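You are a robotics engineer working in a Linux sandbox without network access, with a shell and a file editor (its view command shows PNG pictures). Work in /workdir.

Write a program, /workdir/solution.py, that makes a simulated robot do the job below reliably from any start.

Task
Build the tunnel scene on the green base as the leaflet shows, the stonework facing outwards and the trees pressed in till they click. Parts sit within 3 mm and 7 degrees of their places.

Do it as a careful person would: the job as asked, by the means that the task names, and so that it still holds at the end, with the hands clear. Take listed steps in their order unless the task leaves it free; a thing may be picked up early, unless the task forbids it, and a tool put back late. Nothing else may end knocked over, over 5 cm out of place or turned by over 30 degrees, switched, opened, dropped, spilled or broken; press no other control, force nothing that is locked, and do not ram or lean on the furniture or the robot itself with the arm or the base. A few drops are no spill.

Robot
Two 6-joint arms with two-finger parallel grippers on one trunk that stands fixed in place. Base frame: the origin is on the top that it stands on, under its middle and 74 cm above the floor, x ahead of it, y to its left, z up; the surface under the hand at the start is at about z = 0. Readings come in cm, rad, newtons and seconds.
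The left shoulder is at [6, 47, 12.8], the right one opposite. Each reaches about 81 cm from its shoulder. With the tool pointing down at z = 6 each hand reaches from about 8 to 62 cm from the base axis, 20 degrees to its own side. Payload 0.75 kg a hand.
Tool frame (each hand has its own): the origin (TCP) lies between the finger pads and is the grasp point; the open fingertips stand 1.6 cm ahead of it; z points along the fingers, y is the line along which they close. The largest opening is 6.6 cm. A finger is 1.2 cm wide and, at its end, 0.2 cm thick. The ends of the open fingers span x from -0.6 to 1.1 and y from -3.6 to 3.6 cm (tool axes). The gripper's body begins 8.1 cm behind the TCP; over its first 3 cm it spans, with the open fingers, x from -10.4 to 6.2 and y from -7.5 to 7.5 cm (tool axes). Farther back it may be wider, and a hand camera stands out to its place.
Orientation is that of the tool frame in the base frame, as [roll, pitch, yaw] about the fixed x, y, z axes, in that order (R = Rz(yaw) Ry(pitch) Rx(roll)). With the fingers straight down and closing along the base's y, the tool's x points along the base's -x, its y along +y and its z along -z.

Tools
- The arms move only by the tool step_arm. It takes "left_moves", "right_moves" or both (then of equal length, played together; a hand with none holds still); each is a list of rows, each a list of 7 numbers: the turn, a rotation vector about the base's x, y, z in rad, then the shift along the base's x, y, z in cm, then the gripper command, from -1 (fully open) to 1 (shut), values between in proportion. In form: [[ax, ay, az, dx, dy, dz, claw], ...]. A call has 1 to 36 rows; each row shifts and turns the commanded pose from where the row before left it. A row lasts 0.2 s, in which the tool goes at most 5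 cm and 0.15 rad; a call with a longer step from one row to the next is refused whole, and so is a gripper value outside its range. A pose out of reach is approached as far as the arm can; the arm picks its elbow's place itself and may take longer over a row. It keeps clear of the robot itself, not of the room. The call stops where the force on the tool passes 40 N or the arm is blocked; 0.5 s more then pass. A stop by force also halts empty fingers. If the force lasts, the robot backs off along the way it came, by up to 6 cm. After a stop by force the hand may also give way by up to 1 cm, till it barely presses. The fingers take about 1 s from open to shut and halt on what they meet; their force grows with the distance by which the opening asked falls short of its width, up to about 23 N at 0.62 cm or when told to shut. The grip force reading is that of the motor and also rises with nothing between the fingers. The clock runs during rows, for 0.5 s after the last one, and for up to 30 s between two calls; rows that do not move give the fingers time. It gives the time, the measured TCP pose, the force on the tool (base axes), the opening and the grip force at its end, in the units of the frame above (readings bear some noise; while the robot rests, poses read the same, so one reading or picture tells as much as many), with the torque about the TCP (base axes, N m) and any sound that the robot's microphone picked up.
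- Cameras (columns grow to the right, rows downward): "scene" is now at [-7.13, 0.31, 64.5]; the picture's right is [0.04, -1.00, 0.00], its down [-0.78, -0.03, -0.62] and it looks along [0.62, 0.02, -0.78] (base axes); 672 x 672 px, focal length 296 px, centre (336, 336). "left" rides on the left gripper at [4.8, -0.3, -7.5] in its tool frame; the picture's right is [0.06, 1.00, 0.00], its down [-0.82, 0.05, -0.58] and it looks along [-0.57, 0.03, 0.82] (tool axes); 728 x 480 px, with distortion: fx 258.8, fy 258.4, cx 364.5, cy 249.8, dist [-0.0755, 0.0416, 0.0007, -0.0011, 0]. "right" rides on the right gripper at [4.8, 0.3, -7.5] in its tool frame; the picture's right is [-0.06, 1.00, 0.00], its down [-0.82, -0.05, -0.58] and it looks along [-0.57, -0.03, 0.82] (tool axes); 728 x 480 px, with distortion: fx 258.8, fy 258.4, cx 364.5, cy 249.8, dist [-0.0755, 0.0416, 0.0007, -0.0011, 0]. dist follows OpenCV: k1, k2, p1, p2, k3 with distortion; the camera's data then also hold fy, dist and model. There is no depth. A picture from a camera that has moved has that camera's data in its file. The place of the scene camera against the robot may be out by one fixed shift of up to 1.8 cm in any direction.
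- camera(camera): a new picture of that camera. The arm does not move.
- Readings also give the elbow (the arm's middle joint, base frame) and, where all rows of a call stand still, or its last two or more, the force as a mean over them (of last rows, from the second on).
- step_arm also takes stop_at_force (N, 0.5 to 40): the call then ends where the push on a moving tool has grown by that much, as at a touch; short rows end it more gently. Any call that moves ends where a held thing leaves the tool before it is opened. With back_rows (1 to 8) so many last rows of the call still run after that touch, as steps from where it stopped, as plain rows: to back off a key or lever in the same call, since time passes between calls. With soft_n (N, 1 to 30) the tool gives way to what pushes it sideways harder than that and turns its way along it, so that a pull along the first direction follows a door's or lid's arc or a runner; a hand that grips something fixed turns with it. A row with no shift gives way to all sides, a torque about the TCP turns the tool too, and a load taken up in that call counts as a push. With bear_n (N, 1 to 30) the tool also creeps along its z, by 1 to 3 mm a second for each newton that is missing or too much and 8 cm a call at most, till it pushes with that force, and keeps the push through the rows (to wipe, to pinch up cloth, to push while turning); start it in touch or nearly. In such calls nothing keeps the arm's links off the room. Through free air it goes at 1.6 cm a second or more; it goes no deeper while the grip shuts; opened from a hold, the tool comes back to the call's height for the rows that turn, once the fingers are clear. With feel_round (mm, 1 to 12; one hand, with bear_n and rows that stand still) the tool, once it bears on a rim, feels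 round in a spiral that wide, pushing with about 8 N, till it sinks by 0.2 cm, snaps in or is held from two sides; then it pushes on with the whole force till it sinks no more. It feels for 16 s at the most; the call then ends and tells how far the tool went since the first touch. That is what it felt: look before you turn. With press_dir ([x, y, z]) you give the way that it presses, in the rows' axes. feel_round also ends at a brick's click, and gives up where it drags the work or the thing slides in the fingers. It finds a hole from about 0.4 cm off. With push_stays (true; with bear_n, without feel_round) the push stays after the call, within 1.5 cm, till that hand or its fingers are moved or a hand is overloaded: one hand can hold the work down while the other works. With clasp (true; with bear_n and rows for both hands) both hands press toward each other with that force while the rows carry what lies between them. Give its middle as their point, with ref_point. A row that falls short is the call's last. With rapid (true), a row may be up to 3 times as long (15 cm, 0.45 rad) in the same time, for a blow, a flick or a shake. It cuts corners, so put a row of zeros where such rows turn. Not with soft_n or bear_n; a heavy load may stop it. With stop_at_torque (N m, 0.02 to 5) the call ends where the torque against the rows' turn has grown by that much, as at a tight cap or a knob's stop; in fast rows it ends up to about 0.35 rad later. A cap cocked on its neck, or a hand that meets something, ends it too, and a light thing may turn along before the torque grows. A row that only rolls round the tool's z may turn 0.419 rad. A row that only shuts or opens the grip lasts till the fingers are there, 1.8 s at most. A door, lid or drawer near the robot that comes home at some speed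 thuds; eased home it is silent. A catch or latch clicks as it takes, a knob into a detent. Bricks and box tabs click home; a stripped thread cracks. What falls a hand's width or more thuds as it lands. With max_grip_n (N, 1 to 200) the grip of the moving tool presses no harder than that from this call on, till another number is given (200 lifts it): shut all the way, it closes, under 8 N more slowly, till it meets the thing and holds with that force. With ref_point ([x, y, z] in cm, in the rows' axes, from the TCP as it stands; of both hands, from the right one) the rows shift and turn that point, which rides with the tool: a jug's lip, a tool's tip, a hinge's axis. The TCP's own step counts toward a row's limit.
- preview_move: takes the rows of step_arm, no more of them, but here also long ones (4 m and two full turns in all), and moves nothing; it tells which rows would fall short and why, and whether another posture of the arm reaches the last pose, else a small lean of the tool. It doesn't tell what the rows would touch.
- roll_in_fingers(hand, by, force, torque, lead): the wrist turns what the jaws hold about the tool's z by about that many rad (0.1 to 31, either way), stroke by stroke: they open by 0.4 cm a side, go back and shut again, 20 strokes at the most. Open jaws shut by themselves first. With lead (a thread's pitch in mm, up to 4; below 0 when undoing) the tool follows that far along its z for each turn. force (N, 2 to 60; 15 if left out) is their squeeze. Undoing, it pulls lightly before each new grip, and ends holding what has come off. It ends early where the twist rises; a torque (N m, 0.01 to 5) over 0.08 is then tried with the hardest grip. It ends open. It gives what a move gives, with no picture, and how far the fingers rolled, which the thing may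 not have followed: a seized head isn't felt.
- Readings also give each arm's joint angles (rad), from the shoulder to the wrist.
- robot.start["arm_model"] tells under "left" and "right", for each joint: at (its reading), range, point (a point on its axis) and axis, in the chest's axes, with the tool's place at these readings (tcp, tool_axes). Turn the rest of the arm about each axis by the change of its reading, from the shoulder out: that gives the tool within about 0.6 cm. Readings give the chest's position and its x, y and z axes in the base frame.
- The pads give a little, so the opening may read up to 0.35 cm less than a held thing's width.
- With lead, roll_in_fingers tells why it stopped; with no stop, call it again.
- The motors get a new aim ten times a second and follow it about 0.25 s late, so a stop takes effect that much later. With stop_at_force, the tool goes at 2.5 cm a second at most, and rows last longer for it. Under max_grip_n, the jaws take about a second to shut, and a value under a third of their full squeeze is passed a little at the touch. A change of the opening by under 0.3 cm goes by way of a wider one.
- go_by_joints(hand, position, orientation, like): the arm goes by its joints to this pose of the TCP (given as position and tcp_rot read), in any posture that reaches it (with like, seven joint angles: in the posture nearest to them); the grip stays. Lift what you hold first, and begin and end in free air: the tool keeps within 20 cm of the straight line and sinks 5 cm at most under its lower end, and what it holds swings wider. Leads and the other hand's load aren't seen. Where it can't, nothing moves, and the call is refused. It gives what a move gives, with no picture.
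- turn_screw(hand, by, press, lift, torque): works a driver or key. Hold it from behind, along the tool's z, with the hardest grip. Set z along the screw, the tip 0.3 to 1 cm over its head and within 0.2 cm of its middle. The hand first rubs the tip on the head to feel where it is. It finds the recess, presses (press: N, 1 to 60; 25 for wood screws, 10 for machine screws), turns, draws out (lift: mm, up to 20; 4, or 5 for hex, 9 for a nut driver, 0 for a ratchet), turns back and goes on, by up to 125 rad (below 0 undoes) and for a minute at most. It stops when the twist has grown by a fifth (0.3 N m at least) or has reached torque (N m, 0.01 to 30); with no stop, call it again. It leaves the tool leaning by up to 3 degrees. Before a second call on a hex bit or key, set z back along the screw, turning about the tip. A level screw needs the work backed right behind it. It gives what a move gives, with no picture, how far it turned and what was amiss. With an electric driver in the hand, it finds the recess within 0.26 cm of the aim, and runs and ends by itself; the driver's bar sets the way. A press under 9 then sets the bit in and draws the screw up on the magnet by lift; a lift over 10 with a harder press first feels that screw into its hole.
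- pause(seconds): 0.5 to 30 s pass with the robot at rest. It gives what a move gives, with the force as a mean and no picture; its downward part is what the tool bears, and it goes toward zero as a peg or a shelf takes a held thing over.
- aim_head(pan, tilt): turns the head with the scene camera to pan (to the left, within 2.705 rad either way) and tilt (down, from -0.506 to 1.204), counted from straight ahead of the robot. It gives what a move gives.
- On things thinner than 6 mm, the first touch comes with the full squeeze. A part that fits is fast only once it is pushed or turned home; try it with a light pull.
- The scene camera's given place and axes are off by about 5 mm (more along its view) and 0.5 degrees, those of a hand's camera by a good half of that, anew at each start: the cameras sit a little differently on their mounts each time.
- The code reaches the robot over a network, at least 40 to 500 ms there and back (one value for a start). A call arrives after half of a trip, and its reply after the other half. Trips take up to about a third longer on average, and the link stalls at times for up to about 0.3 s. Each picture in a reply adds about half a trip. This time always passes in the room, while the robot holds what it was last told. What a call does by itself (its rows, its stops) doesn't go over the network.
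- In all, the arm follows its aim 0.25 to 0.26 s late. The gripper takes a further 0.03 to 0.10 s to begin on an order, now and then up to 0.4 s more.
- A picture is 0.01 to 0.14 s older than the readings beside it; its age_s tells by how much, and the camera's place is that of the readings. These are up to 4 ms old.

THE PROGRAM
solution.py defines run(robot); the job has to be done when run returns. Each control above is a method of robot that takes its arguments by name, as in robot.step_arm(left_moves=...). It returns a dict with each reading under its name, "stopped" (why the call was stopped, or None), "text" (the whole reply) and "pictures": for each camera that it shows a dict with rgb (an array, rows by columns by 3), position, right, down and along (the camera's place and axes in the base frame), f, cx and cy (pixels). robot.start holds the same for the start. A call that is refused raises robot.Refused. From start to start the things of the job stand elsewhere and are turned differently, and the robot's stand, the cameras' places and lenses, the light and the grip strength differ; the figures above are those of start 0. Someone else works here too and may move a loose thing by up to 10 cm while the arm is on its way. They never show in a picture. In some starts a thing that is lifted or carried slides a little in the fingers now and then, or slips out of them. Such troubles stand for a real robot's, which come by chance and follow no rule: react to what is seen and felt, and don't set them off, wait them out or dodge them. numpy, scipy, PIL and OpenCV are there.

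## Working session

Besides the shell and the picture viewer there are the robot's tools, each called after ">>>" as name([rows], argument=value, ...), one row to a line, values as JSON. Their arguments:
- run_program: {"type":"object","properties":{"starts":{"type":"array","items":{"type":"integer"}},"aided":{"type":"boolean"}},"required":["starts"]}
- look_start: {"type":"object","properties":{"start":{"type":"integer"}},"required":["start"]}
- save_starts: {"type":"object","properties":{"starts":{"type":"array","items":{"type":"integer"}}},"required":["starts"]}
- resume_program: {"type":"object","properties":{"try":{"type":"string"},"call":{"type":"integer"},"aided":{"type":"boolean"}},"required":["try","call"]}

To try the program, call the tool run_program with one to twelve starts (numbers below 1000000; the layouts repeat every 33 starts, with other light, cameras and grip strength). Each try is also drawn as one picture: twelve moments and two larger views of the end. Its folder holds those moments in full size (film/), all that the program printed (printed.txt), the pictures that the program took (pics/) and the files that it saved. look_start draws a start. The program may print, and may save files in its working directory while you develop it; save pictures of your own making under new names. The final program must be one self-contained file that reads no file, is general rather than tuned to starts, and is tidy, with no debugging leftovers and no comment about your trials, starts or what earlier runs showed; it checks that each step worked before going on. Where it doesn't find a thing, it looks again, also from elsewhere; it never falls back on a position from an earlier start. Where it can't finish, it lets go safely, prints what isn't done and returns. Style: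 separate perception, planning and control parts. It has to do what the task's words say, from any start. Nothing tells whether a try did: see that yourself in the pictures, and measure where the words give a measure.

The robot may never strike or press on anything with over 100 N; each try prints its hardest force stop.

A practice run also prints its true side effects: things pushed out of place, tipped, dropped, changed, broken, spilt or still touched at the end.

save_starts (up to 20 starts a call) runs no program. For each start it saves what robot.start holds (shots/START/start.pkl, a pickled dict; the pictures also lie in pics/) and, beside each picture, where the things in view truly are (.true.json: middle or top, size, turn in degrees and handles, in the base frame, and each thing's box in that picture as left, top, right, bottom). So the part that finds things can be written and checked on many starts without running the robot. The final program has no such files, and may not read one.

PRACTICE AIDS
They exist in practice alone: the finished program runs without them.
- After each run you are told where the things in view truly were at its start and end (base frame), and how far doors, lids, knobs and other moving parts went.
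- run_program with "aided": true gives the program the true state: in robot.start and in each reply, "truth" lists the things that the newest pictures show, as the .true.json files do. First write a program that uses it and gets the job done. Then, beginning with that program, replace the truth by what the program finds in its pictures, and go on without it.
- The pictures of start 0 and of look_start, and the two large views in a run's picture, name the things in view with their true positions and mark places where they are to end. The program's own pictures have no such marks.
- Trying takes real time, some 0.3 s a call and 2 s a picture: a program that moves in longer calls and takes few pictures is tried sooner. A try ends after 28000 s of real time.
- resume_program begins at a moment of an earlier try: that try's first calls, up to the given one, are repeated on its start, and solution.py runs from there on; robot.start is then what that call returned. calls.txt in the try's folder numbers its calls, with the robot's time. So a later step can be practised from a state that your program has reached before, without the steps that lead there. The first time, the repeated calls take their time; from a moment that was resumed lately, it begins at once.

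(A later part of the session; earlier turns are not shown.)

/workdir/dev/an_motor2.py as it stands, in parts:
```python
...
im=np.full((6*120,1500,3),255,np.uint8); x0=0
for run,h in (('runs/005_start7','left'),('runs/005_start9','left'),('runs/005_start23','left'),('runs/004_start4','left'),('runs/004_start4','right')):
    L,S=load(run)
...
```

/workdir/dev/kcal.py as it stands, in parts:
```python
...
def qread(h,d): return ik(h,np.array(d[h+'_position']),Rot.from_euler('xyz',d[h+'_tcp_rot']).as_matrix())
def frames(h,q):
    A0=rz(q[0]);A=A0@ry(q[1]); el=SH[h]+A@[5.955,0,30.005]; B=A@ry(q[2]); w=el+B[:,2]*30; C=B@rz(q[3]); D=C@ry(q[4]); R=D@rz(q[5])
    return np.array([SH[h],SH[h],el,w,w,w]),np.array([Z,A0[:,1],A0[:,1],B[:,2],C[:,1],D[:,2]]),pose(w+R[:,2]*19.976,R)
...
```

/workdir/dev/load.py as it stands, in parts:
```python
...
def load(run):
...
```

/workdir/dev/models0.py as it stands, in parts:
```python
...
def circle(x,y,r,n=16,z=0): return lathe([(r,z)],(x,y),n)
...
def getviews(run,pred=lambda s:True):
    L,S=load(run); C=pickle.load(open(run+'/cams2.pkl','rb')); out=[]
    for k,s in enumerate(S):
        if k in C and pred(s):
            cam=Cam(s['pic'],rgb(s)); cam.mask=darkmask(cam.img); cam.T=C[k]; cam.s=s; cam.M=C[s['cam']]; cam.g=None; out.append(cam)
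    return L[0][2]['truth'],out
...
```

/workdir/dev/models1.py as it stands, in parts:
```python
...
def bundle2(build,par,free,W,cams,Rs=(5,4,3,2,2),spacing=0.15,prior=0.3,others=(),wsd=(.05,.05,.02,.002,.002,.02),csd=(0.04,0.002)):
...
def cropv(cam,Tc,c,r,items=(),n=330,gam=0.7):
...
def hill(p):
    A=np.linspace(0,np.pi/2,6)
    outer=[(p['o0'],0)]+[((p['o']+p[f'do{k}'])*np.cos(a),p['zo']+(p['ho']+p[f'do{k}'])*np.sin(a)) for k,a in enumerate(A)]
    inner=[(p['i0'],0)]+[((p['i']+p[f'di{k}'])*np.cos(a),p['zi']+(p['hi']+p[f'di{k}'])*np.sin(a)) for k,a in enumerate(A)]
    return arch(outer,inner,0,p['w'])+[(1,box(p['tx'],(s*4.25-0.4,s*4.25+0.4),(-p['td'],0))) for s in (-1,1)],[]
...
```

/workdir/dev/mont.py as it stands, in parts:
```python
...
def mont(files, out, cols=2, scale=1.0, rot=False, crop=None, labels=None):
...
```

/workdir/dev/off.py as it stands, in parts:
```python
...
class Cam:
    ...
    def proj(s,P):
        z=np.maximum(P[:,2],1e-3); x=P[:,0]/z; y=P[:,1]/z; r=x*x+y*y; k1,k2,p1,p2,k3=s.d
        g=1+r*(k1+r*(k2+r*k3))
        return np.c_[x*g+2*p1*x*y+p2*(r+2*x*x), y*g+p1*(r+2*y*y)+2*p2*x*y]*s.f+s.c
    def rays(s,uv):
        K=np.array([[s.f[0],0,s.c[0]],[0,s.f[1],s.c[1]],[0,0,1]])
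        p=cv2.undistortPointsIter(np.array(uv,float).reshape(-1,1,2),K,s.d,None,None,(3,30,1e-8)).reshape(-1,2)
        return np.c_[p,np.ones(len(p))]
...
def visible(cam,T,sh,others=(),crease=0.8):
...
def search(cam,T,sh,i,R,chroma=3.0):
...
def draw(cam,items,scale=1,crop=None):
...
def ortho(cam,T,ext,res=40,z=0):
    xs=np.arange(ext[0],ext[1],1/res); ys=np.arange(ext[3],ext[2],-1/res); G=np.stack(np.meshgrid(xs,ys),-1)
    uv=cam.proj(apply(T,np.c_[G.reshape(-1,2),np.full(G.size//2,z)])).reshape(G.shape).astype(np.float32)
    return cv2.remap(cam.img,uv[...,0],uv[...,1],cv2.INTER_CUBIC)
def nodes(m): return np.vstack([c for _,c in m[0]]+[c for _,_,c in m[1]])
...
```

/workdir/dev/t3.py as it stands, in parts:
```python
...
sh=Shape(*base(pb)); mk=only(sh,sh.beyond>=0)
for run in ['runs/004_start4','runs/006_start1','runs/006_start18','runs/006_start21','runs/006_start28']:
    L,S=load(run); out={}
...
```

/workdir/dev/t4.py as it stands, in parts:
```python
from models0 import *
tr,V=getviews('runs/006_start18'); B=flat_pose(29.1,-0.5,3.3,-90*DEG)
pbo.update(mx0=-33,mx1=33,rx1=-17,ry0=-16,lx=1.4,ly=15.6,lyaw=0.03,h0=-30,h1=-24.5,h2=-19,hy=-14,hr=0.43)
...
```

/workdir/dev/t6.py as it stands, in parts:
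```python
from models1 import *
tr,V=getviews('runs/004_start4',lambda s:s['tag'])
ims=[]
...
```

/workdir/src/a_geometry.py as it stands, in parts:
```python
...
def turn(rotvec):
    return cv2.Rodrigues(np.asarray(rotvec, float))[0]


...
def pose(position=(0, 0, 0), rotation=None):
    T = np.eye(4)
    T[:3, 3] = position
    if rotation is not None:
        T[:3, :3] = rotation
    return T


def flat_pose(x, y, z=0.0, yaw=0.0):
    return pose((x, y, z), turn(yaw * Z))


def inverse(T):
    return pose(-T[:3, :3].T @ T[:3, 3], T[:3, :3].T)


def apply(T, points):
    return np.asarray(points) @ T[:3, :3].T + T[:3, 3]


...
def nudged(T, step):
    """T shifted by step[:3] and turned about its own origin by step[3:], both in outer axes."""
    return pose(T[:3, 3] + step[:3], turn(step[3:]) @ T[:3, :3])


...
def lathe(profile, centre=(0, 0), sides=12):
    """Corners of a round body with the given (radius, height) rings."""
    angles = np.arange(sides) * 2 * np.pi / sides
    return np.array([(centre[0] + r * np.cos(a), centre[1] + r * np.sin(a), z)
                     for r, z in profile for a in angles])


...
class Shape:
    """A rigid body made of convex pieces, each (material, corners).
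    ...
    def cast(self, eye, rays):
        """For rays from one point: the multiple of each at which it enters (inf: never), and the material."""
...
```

View /workdir/v/a.png

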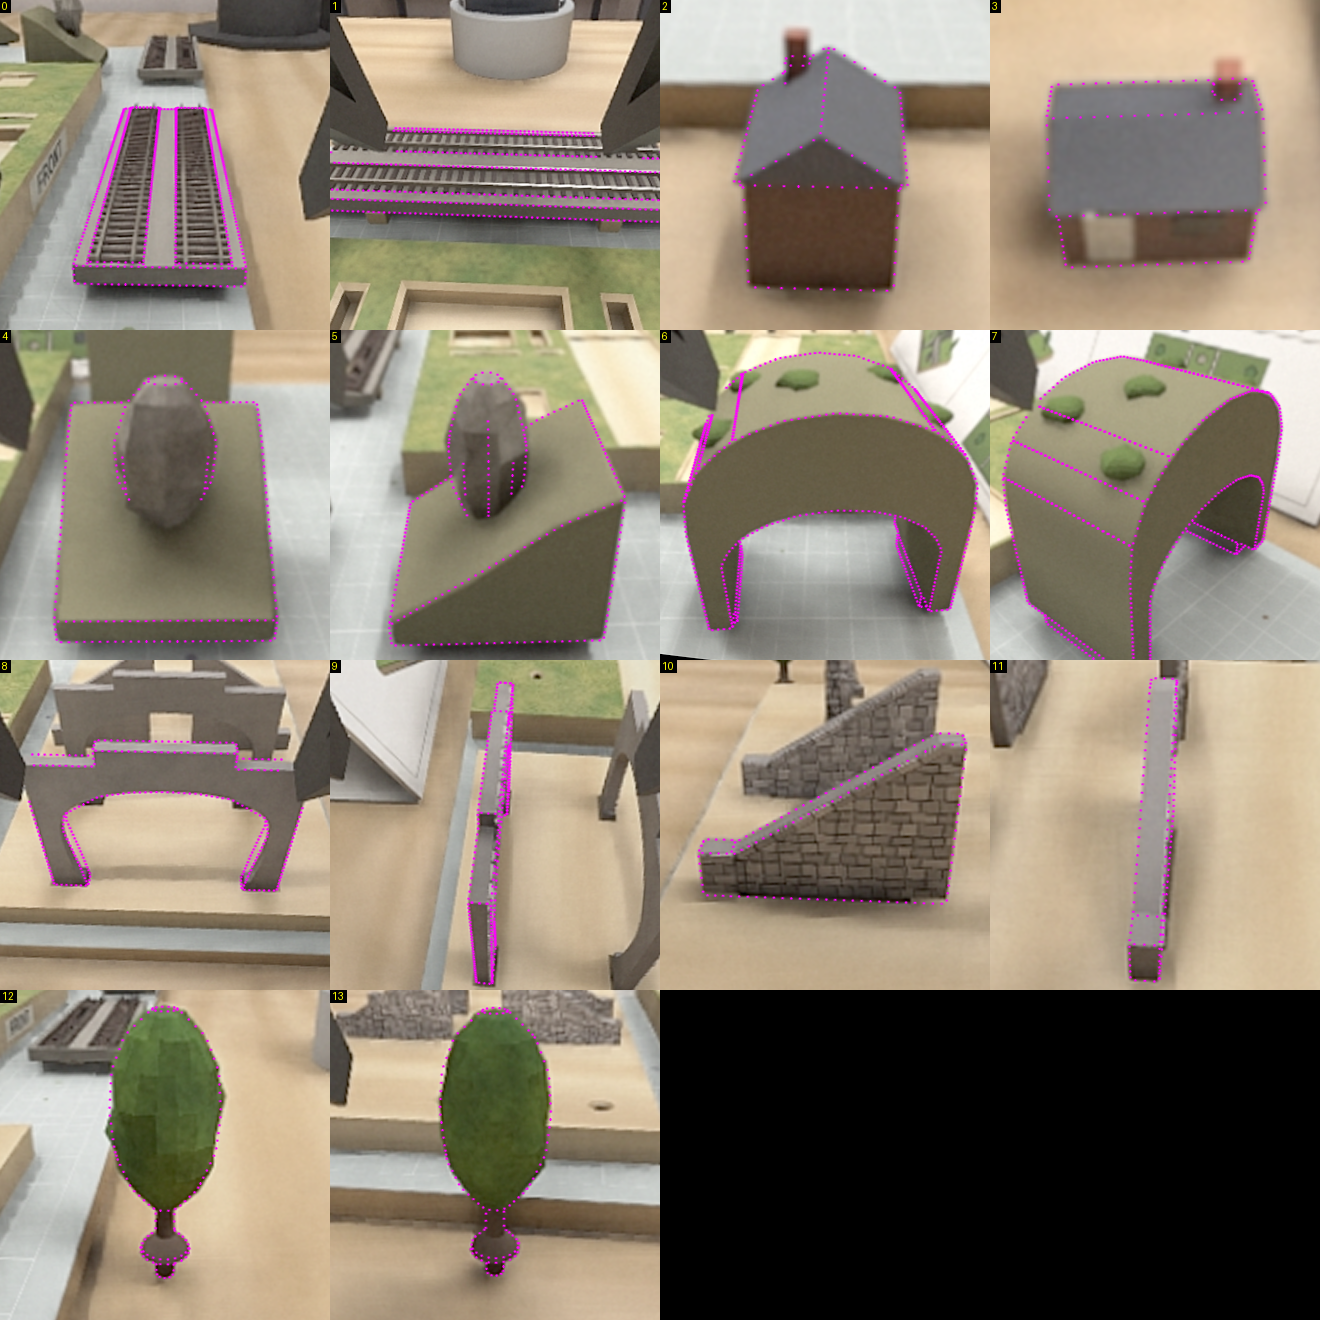

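```bash
cd /workdir
cat dev/e3.py; cat > dev/t7.py <<'E'
from models1 import *
L,S=load('runs/005_start7')
print([(i,s['cam'],s['tag']) for i,s in enumerate(S) if s['tag'] and s['tag'][0] in('grip','hand')])
g=lambda s:np.clip(255*(rgb(s)/255.)**0.5,0,255).astype(np.uint8)
H=[s for s in S if s['tag'] and s['tag'][0]=='hand']; G=[s for s in S if s['tag'] and s['tag'][0]=='grip']
mont([g(s) for s in H[:6]],'v/a.png',2,0.9)
E
python dev/t7.py
```

```text
def run(robot):
    e = Ex(robot); print('wall', time.time())
    try:
        goj(e, 'left', [25, 40, 28], DOWN); goj(e, 'right', [25, -40, 28], DOWN)
        b = np.array(e.cam('scene')['truth'][0]['centre'])
        h = 'left'
        goj(e, h, [34, 6, 9], Rz(-90) @ DOWN)
        for ax in range(3):
            for sg, n in ((1, 6), (-1, 8)):
                for i in range(n):
                    d = np.zeros(3); d[ax] = 0.2 * sg
                    e.rel(h, d); e.log[-1][2]['tag'] = 'step'
                e.cam(h); e.log[-1][2]['tag'] = ('step', ax, sg)
        for i in range(3):
            e.call('pause', seconds=2); e.log[-1][2]['tag'] = 'step'
        for ax in range(3):
            for sg, n in ((1, 3), (-1, 4)):
                for i in range(n):
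                    d = np.zeros(3); d[ax] = 0.015 * sg
                    e.rel(h, [0, 0, 0], d); e.log[-1][2]['tag'] = 'step'
                e.cam(h); e.log[-1][2]['tag'] = ('rot', ax, sg)
        for g in (-0.5, 0, 0.5, 0.8, 1, -1):
            e.grip[h] = g; r = e.rel(h, [0, 0, 0]); print(g, r['left_opening'], r['left_grasp_force'], r['t'])
            e.cam(h); e.log[-1][2]['tag'] = ('grip', g, 0)
        goj(e, 'left', [30, 8, 16], Rz(0) @ DOWN, 16)
        goj(e, 'right', [30, -6, 16], Rz(90) @ Ry(-55) @ DOWN, 16)
        for az in (0, -45, -90, -135, -180, 90):
            goj(e, 'left', [30, 8, 16], Rz(az) @ DOWN, 15)
            e.cam('right'); e.log[-1][2]['tag'] = ('hand', az, 0)
            e.cam('left'); e.log[-1][2]['tag'] = ('handl', az, 0)
            e.cam('scene'); e.log[-1][2]['tag'] = ('hands', az, 0)
        print('wall', time.time())
    finally:
        e.save()
[(13, 'left', ('grip', -0.5, 0)), (14, 'left', ('grip', 0, 0)), (15, 'left', ('grip', 0.5, 0)), (16, 'left', ('grip', 0.8, 0)), (17, 'left', ('grip', 1, 0)), (18, 'left', ('grip', -1, 0)), (19, 'right', ('hand', 0, 0)), (22, 'right', ('hand', -45, 0)), (25, 'right', ('hand', -90, 0)), (28, 'right', ('hand', -135, 0)), (31, 'right', ('hand', -180, 0)), (34, 'right', ('hand', 90, 0))]
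```

View /workdir/v/a.png

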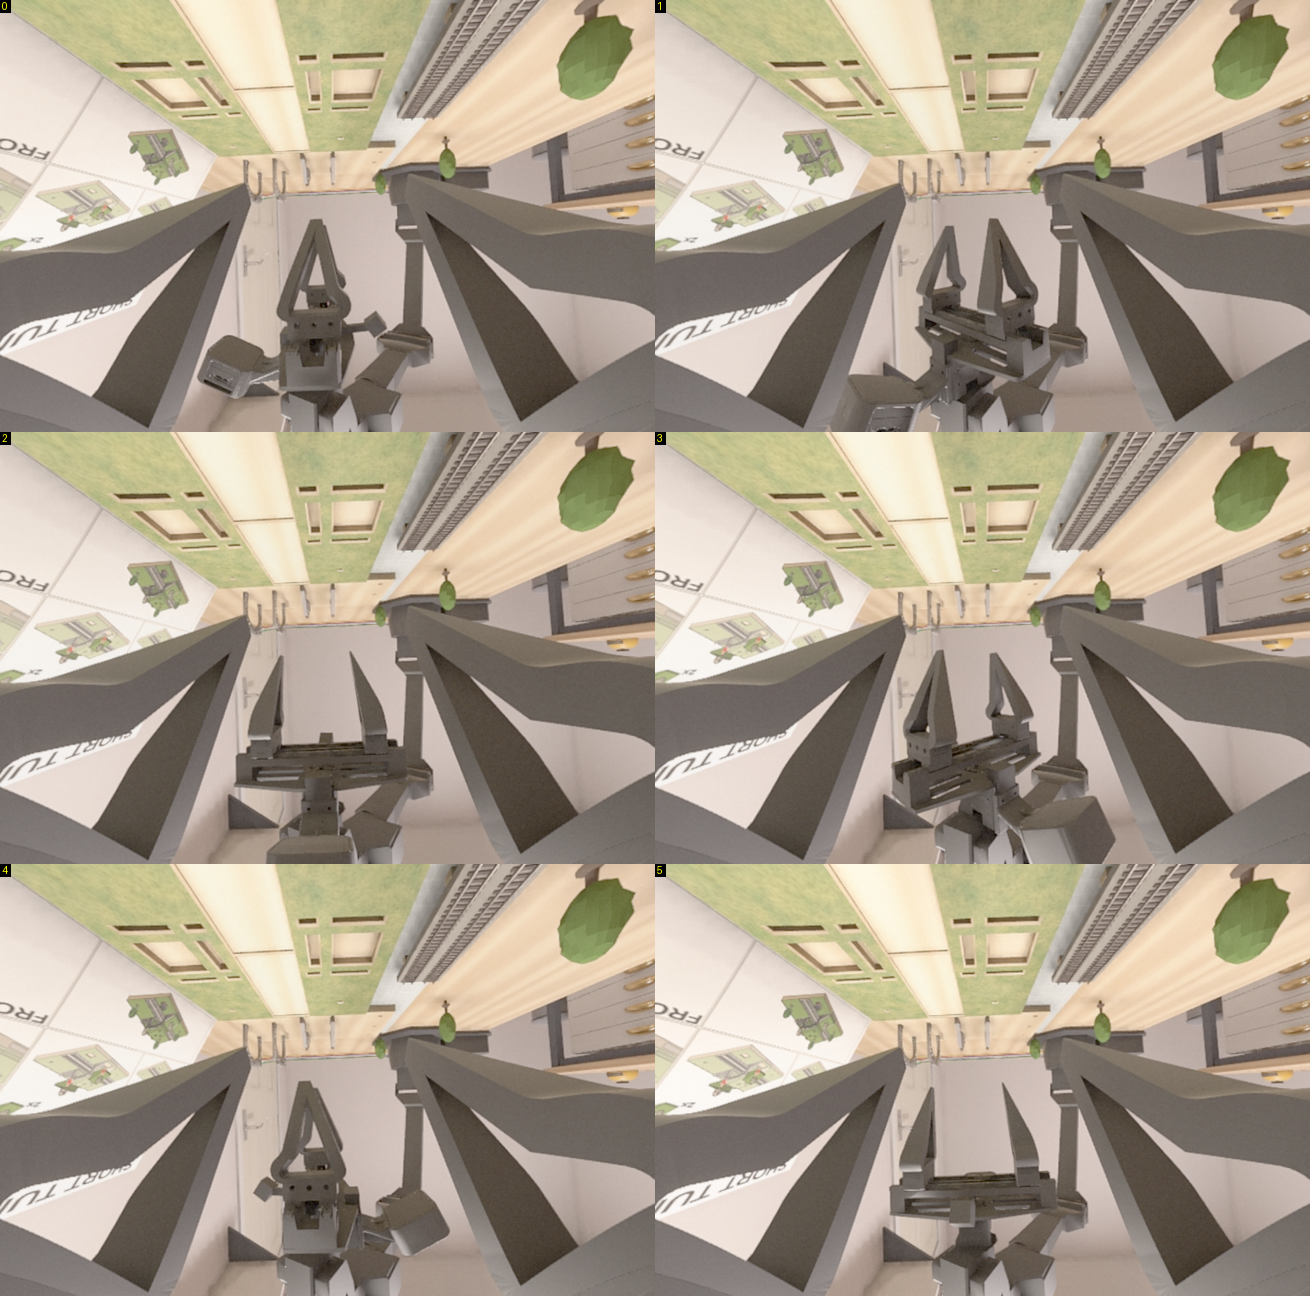

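```bash
cd /workdir && cat > dev/t8.py <<'E'
from models1 import *
from kcal import qread, frames
ims=[]
for run in ('runs/005_start7','runs/005_start9'):
    L,S=load(run); C=pickle.load(open(run+'/cams.pkl','rb'))
    print({k:round(v[1],2) for k,v in C.items() if k>12})
L,S=load('runs/005_start7'); C=pickle.load(open('runs/005_start7/cams.pkl','rb'))
g=lambda s:np.clip(255*(rgb(s)/255.)**0.5,0,255).astype(np.uint8)
mont([g(S[i]) for i in (18,14,15,16)],'v/a.png',2,0.9)
E
python dev/t8.py
```

```text
{13: np.float64(0.93), 14: np.float64(0.96), 15: np.float64(0.91), 16: np.float64(0.91), 17: np.float64(0.88), 18: np.float64(0.94), 19: np.float64(0.93), 20: np.float64(0.94), 22: np.float64(0.93), 23: np.float64(0.93), 25: np.float64(0.93), 26: np.float64(0.92), 28: np.float64(0.93), 29: np.float64(0.94), 31: np.float64(0.93), 32: np.float64(0.97), 34: np.float64(0.93), 35: np.float64(0.97)}
{13: np.float64(0.95), 14: np.float64(0.95), 15: np.float64(0.9), 16: np.float64(0.95), 17: np.float64(0.9), 18: np.float64(0.95), 19: np.float64(0.88), 20: np.float64(0.94), 22: np.float64(0.88), 23: np.float64(0.9), 25: np.float64(0.89), 26: np.float64(0.91), 28: np.float64(0.88), 29: np.float64(0.94), 31: np.float64(0.87), 32: np.float64(0.97), 34: np.float64(0.88), 35: np.float64(0.98)}
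```

View /workdir/v/a.png

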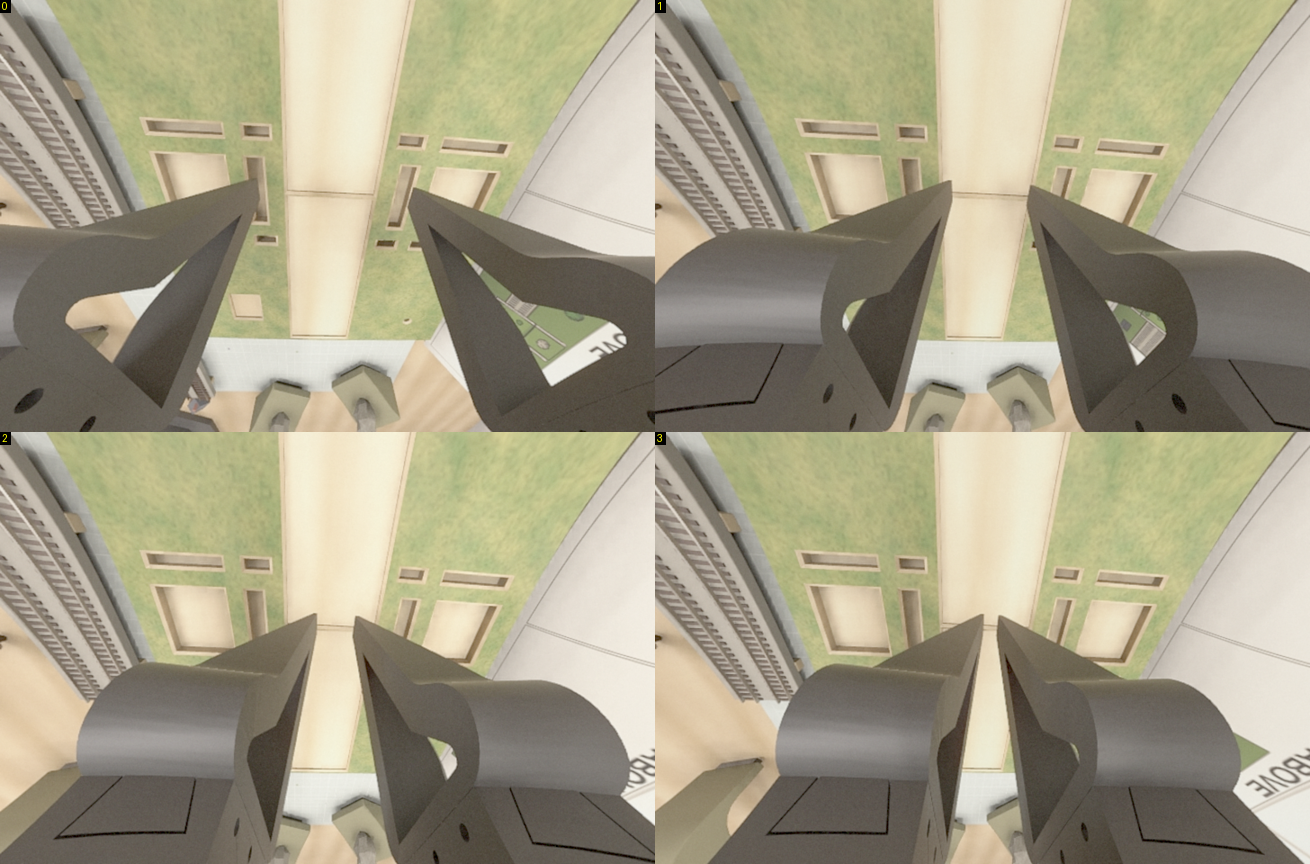

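```bash
cd /workdir && cat > dev/t8.py <<'E'
from models1 import *
from kcal import qread, frames
def hand(p,op):
    A=np.vstack([[(x,y,p['tz']) for x in (p['tx0'],p['tx1']) for y in (p['ty0'],p['ty1'])],[(x,y,-4.5) for x in (p['bx0'],p['bx1']) for y in (p['by0'],p['by1'])]])
    ring=[(p['cx']+p['cr']*np.cos(a),p['cz']+p['cr']*np.sin(a)) for a in np.radians([-80,-40,0,20,40,60])]+[(p['bx0'],-4.5),(p['ex0'],-5.6),(p['ex0']+0.3,-6.3),(p['bx1']-0.2,-4.5)]
    B=np.array([(x,y,z) for x,z in ring for y in (p['by0'],p['cy1'])])
    return [(0,(c+[0,op/2,0])*[1,s,1]) for s in (1,-1) for c in (A,B)],[]
par=dict(tz=1.6,tx0=-0.3,tx1=0.7,ty0=0,ty1=0.15,bx0=-1.7,bx1=2.1,by0=0.2,by1=1.9,cx=1.9,cz=-5.4,cr=0.9,ex0=-1.9,cy1=2.3)
groups=[];views=[]
def lin(cam): cam.lin=cv2.GaussianBlur((255*(cam.img/255.)**1.8).astype(np.float32),(0,0),0.6); cam.g=None; return cam
for run in ['runs/004_start4','runs/006_start1','runs/006_start18','runs/006_start21','runs/006_start28']:
    tr,V=getviews(run)
    for h in ('left','right'):
        W=[c for c in V if c.s['cam']==h]; groups.append([inverse(W[0].M),inverse(W[0].M),(0.05,0.003)])
        for c in W[::9]: c.mask=None; views.append((len(groups)-1,lin(c),c.s['state'][h+'_opening']))
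others=[]
for run in ['runs/005_start7','runs/005_start9','runs/005_start23']:
    L,S=load(run); C=pickle.load(open(run+'/cams.pkl','rb')); s=S[13]; M=inverse(frames('left',qread('left',s['state']))[2])@Cam(s['pic'],rgb(s)).T
    groups.append([inverse(M),inverse(M),(0.4,0.004)])
    for s in S[13:19]: views.append((len(groups)-1,lin(Cam(s['pic'],rgb(s))),s['state']['left_opening']))
    for k in range(19,35,3):
        if k in C and k+1 in C: c=lin(Cam(S[k]['pic'],rgb(S[k]))); others.append((len(groups)-1,c,inverse(C[k][0])@C[k+1][0]))
free=list(par);K=len(free);p0=dict(par)
for R in (20,12,8,5,3,2,2):
    M=[]
    for gi,cam,op in views:
        sh=Shape(*hand(par,op),spacing=0.2); i=visible(cam,groups[gi][0],sh,crease=-2); M.append((sh,i)+search(cam,groups[gi][0],sh,i,R))
    for it in range(3):
        n_=K+6*len(groups);H=np.zeros((n_,n_));g=np.zeros(n_);rr=[]
        for (gi,cam,op),(sh,i,q,n,w) in zip(views,M):
            a,b,t=(v[i] for v in sh.dev); T=groups[gi][0]
            def f(p,T): N=nodes(hand(p,op)); return (cam.proj(apply(T,N[a]+t[:,None]*(N[b]-N[a])))*n).sum(1)
            f0=f(par,T); r=(q*n).sum(1)-f0; ww=0.3*w/(1+(r/(R*0.35))**2)**2
            J=(np.array([f({**par,k:par[k]+1e-4},T) for k in free]+[f(par,nudged(T,e)) for e in np.eye(6)*1e-4])-f0).T/1e-4
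            ix=np.r_[np.arange(K),K+6*gi+np.arange(6)]; H[np.ix_(ix,ix)]+=J.T@(J*ww[:,None]); g[ix]+=J.T@(ww*r); rr.append(np.median(abs(r)))
        H[range(K),range(K)]+=10*R; g[:K]+=10*np.array([p0[k]-par[k] for k in free])
        for gi,(T,T0,sd) in enumerate(groups): ix=K+6*gi+np.arange(6); pw=1/np.repeat(sd,3)**2; H[ix,ix]+=pw; g[ix]+=pw*gap(T0,T)
        x=np.linalg.solve(H,g)
        for k,dx in zip(free,x): par[k]+=dx
        for gi,G in enumerate(groups): G[0]=nudged(G[0],x[K+6*gi:K+6*gi+6])
sd=np.sqrt(np.diag(np.linalg.inv(H)))
print(' '.join(f'{k}={par[k]:.3f}({s:.2f})' for k,s in zip(free,sd))); print(np.round(rr,2))
for G in groups: print(gap(G[0],G[1]))
ims=[]
for gi,c,rel in others[:6:1]:
    T=rel@groups[gi][0]
    eye=inverse(T)[:3,3]; side=abs(eye[1])>abs(eye[0])
    if min(abs(eye[:2]))>8: continue
    F=T@(pose((0,np.sign(eye[1])*0,0),turn(X*90*DEG)) if side else pose((0,0,0),turn(Z*90*DEG)@turn(X*90*DEG)))
    c.img=draw(c,[(T,Shape(*hand(par,6.59),spacing=0.4))]); ext=(-12,12,-19,3); res=26
    o=ortho(c,F,ext,res); o=np.clip(255*(o/255.)**0.5,0,255).astype(np.uint8)
    for x in range(-12,13,2):
        for y in range(-18,3,2): cv2.circle(o,(int((x-ext[0])*res),int((ext[3]-y)*res)),2,(255,0,0) if x==0 or y==0 else (0,255,255),-1)
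    ims.append(o); print(eye)
mont(ims,'v/a.png',2)
E
python dev/t8.py
```

```text
tz=1.632(0.03) tx0=-0.179(0.02) tx1=0.825(0.02) ty0=0.001(0.01) ty1=0.182(0.02) bx0=-2.093(0.02) bx1=2.165(0.02) by0=0.464(0.01) by1=2.479(0.04) cx=1.818(0.02) cz=-5.216(0.02) cr=1.039(0.01) ex0=-2.245(0.02) cy1=2.408(0.02)
[0.13 0.11 0.13 0.07 0.08 0.09 0.1  0.11 0.14 0.12 0.1  0.08 0.12 0.1  0.09 0.12 0.11 0.11 0.16 0.17 0.11 0.13 0.16 0.18 0.18 0.12 0.11 0.14 0.12 0.09 0.07 0.09 0.11 0.07 0.09 0.09 0.09
 0.11 0.12 0.1  0.1  0.14 0.36 0.4  0.73 0.74 1.08 0.34 0.83 0.9  0.99 1.08 1.12 0.69 0.25 0.55 0.57 0.68 0.98 0.32]
[-0.031 -0.128 -0.065  0.     0.002 -0.003]
[-0.01  -0.018 -0.025 -0.    -0.001 -0.001]
[-0.007  0.095  0.025  0.    -0.001 -0.001]
[-0.005 -0.009  0.017  0.001  0.     0.001]
[ 0.039  0.057 -0.007  0.001 -0.002  0.002]
[ 0.002 -0.016  0.024 -0.    -0.001  0.   ]
[-0.08  -0.036  0.044  0.001 -0.002  0.005]
[-0.019 -0.015 -0.004 -0.001 -0.001  0.   ]
[-0.096 -0.003  0.044  0.    -0.     0.002]
[-0.015  0.019  0.034  0.001  0.001 -0.005]
[ 0.214  0.198  0.03  -0.006  0.003  0.002]
[-0.049 -0.253 -0.148  0.006 -0.004 -0.009]
[-0.14   0.091  0.155 -0.004 -0.007  0.003]
[  1.992 -22.68   -0.586]
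[-22.393  -1.936  -0.655]
[-2.319 22.443 -0.714]
[22.426  2.438 -0.632]
```

View /workdir/v/a.png

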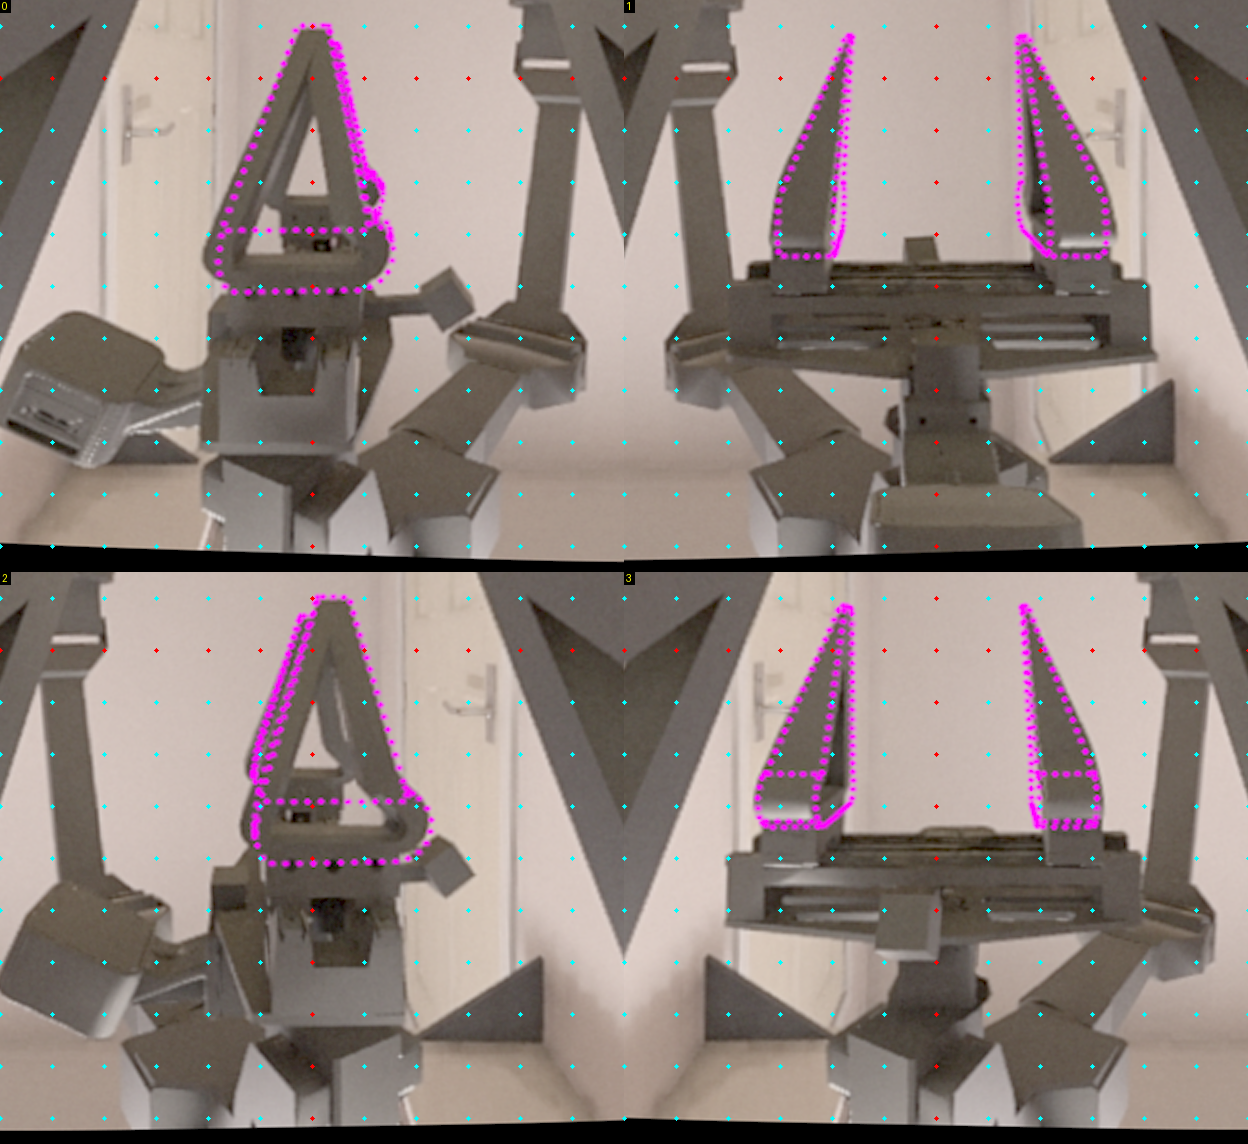

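```bash
cd /workdir
cat > dev/t9.py <<'E'
from models1 import *
import exlib
# bushes on the hill
tr,V=getviews('runs/004_start4',lambda s:s['tag'])
p=dict(o0=4.8,o=4.8,zo=4.8,ho=3.8,i0=3.89,i=3.8,zi=3.3,hi=1.9,w=2.9,tx=2,td=0.8,**{f'do{k}':v+0.2 for k,v in enumerate((0,.1,.2,.2,.18,.16))},**{f'di{k}':0.05 for k in range(6)})
sh=Shape(*hill(p)); W=flat_pose(39.4,-20.38,1.9,-84*DEG)
for k in (34,35,37,39):
    c=V[k]; f=cv2.GaussianBlur(c.img.astype(np.float32),(0,0),1)+5; m=(f[...,1]/f[...,0]>1.12).astype(np.uint8)
    n,l,st,ce=cv2.connectedComponentsWithStats(m); T=inverse(W)@c.T
    r=c.rays(ce[1:])@T[:3,:3].T; t,_=sh.cast(T[:3,3],r)
    print(k,[( (T[:3,3]+a*b).round(2).tolist(),int(s[4])) for a,b,s in zip(t,r,st[1:]) if np.isfinite(a) and s[4]>100])
# board
def board2(p):
    pcs=[(0,box((p['mx0'],p['mx1']),(p['my0'],p['my1']),(-3.3,p['mz']))),(0,box((p['rx0'],p['rx1']),(p['ry0'],p['ry1']),(p['mz'],p['rz'])))]
    for x in (0,24):
        for s in (-1,1): pcs.append((0,box(p['bw'],p['bl'],(p['mz'],-1.5))+[x+s*p['bx'],-15.9,0]))
    pcs+=[(0,lathe([(0.4,p['rz']),(0.4,p['rz']+0.01)],(p[f'h{k}'],p['hy']))) for k in range(3)]
    return pcs,[]
par=dict(mx0=-33,mx1=33,my0=-18.6,my1=11.4,mz=-2.2,rx0=-32,rx1=-17,ry0=-16.1,ry1=11,rz=-1,bw=0.4,bl=2.7,bx=4.6,h0=-30,h1=-24.5,h2=-19,hy=-14)
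for run in ('runs/004_start4','runs/006_start18'):
    tr,V=getviews(run); B=flat_pose(*tr[0]['centre'][:2],3.3,-90*DEG)
    oth=[(B,Shape([(0,box(15.1,11,(-2,0)))]+[(0,box(7.25,2.5,(-1.5,-0.7))+[x,-15.9,0]) for x in (0,24)]))]
    p,W,C=bundle2(board2,par,list(par),B,V,spacing=0.3,others=oth,wsd=(.001,)*6)
    if '004' in run:
        sh=Shape(*board2(p),spacing=0.3)
        ims=[cropv(V[k],C[k],apply(B,c),r,[(B,sh)],n=440) for k,c,r in ((8,(3,-17,-2),4),(15,(-24.5,-12,-1),9),(19,(-24.5,-12,-1),9))]
    else:
        ims+=[draw(V[k],[(inverse(C[k])@B,sh)],0.605) for k in (3,20,50)]
mont(ims,'v/a.png',3)
E
python dev/t9.py
```

```text
34 [([1.61, -3.57, 7.78], 477), ([-1.48, -2.75, 8.32], 569), ([0.2, -0.84, 8.86], 621), ([-1.21, 2.29, 8.5], 430), ([1.38, 3.29, 8.01], 305)]
35 [([1.58, -3.62, 7.74], 366), ([-1.51, -2.91, 8.26], 349), ([0.15, -1.06, 8.84], 197)]
37 [([1.38, 3.37, 7.94], 580), ([-1.17, 2.44, 8.44], 470), ([0.23, -0.63, 8.89], 221)]
39 [([1.7, -3.62, 7.74], 333), ([-1.35, -2.91, 8.26], 195), ([0.38, -1.07, 8.84], 139)]
mx0=-33.00(0.01) mx1=32.98(0.01) my0=-18.59(0.01) my1=11.40(0.01) mz=-2.27(0.00) rx0=-32.23(0.01) rx1=-16.99(0.01) ry0=-16.10(0.01) ry1=11.15(0.01) rz=-1.02(0.01) bw=0.38(0.01) bl=2.50(0.01) bx=4.50(0.01) h0=-30.01(0.19) h1=-24.48(0.11) h2=-18.99(0.11) hy=-14.00(0.07)
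   resid [0.13 0.21 0.08 0.08 0.12 0.2  0.13 0.08 0.2  0.09 0.17 0.14 0.2  0.12 0.12 0.08 0.39 0.1  0.16 0.1  0.12 0.41 0.2  0.12 0.1  0.29 0.1  0.06 0.08 0.13 0.3  0.11 0.12 0.12 0.05 0.06 0.19
 0.15 0.31 0.07 0.19 0.47 0.1  0.02 0.06 0.14 0.28] dW [-0.     0.     0.    -0.001  0.001  0.   ]
mx0=-33.02(0.02) mx1=33.02(0.02) my0=-18.60(0.01) my1=11.40(0.01) mz=-2.24(0.01) rx0=-32.26(0.02) rx1=-17.00(0.01) ry0=-16.11(0.01) ry1=10.91(0.01) rz=-1.03(0.01) bw=0.36(0.01) bl=2.47(0.01) bx=4.51(0.01) h0=-29.98(0.21) h1=-24.47(0.18) h2=-18.95(0.15) hy=-14.05(0.07)
   resid [0.1  0.08 0.08 0.03 0.07 0.05 0.17 0.09 0.14 0.08 0.06 0.08 0.12 0.11 0.09 0.25 0.11 0.08 0.11 0.08 0.08 0.06 0.09 0.08 0.14 0.09 0.09 0.1  0.05 0.09 0.08 0.09 0.15 0.07 0.13 0.06 0.1
 0.09 0.04 0.05 0.06 0.08 0.09 0.09 0.06 0.21 0.08 0.17 0.16 0.08 0.11 0.1  0.27 0.06 0.13 0.1  0.04 0.06 0.11 0.05 0.15 0.18 0.06 0.06 0.09 0.04 0.07 0.08 0.15 0.1  0.09 0.08 0.09 0.12
 0.08] dW [-0.     0.     0.    -0.     0.001  0.   ]
```

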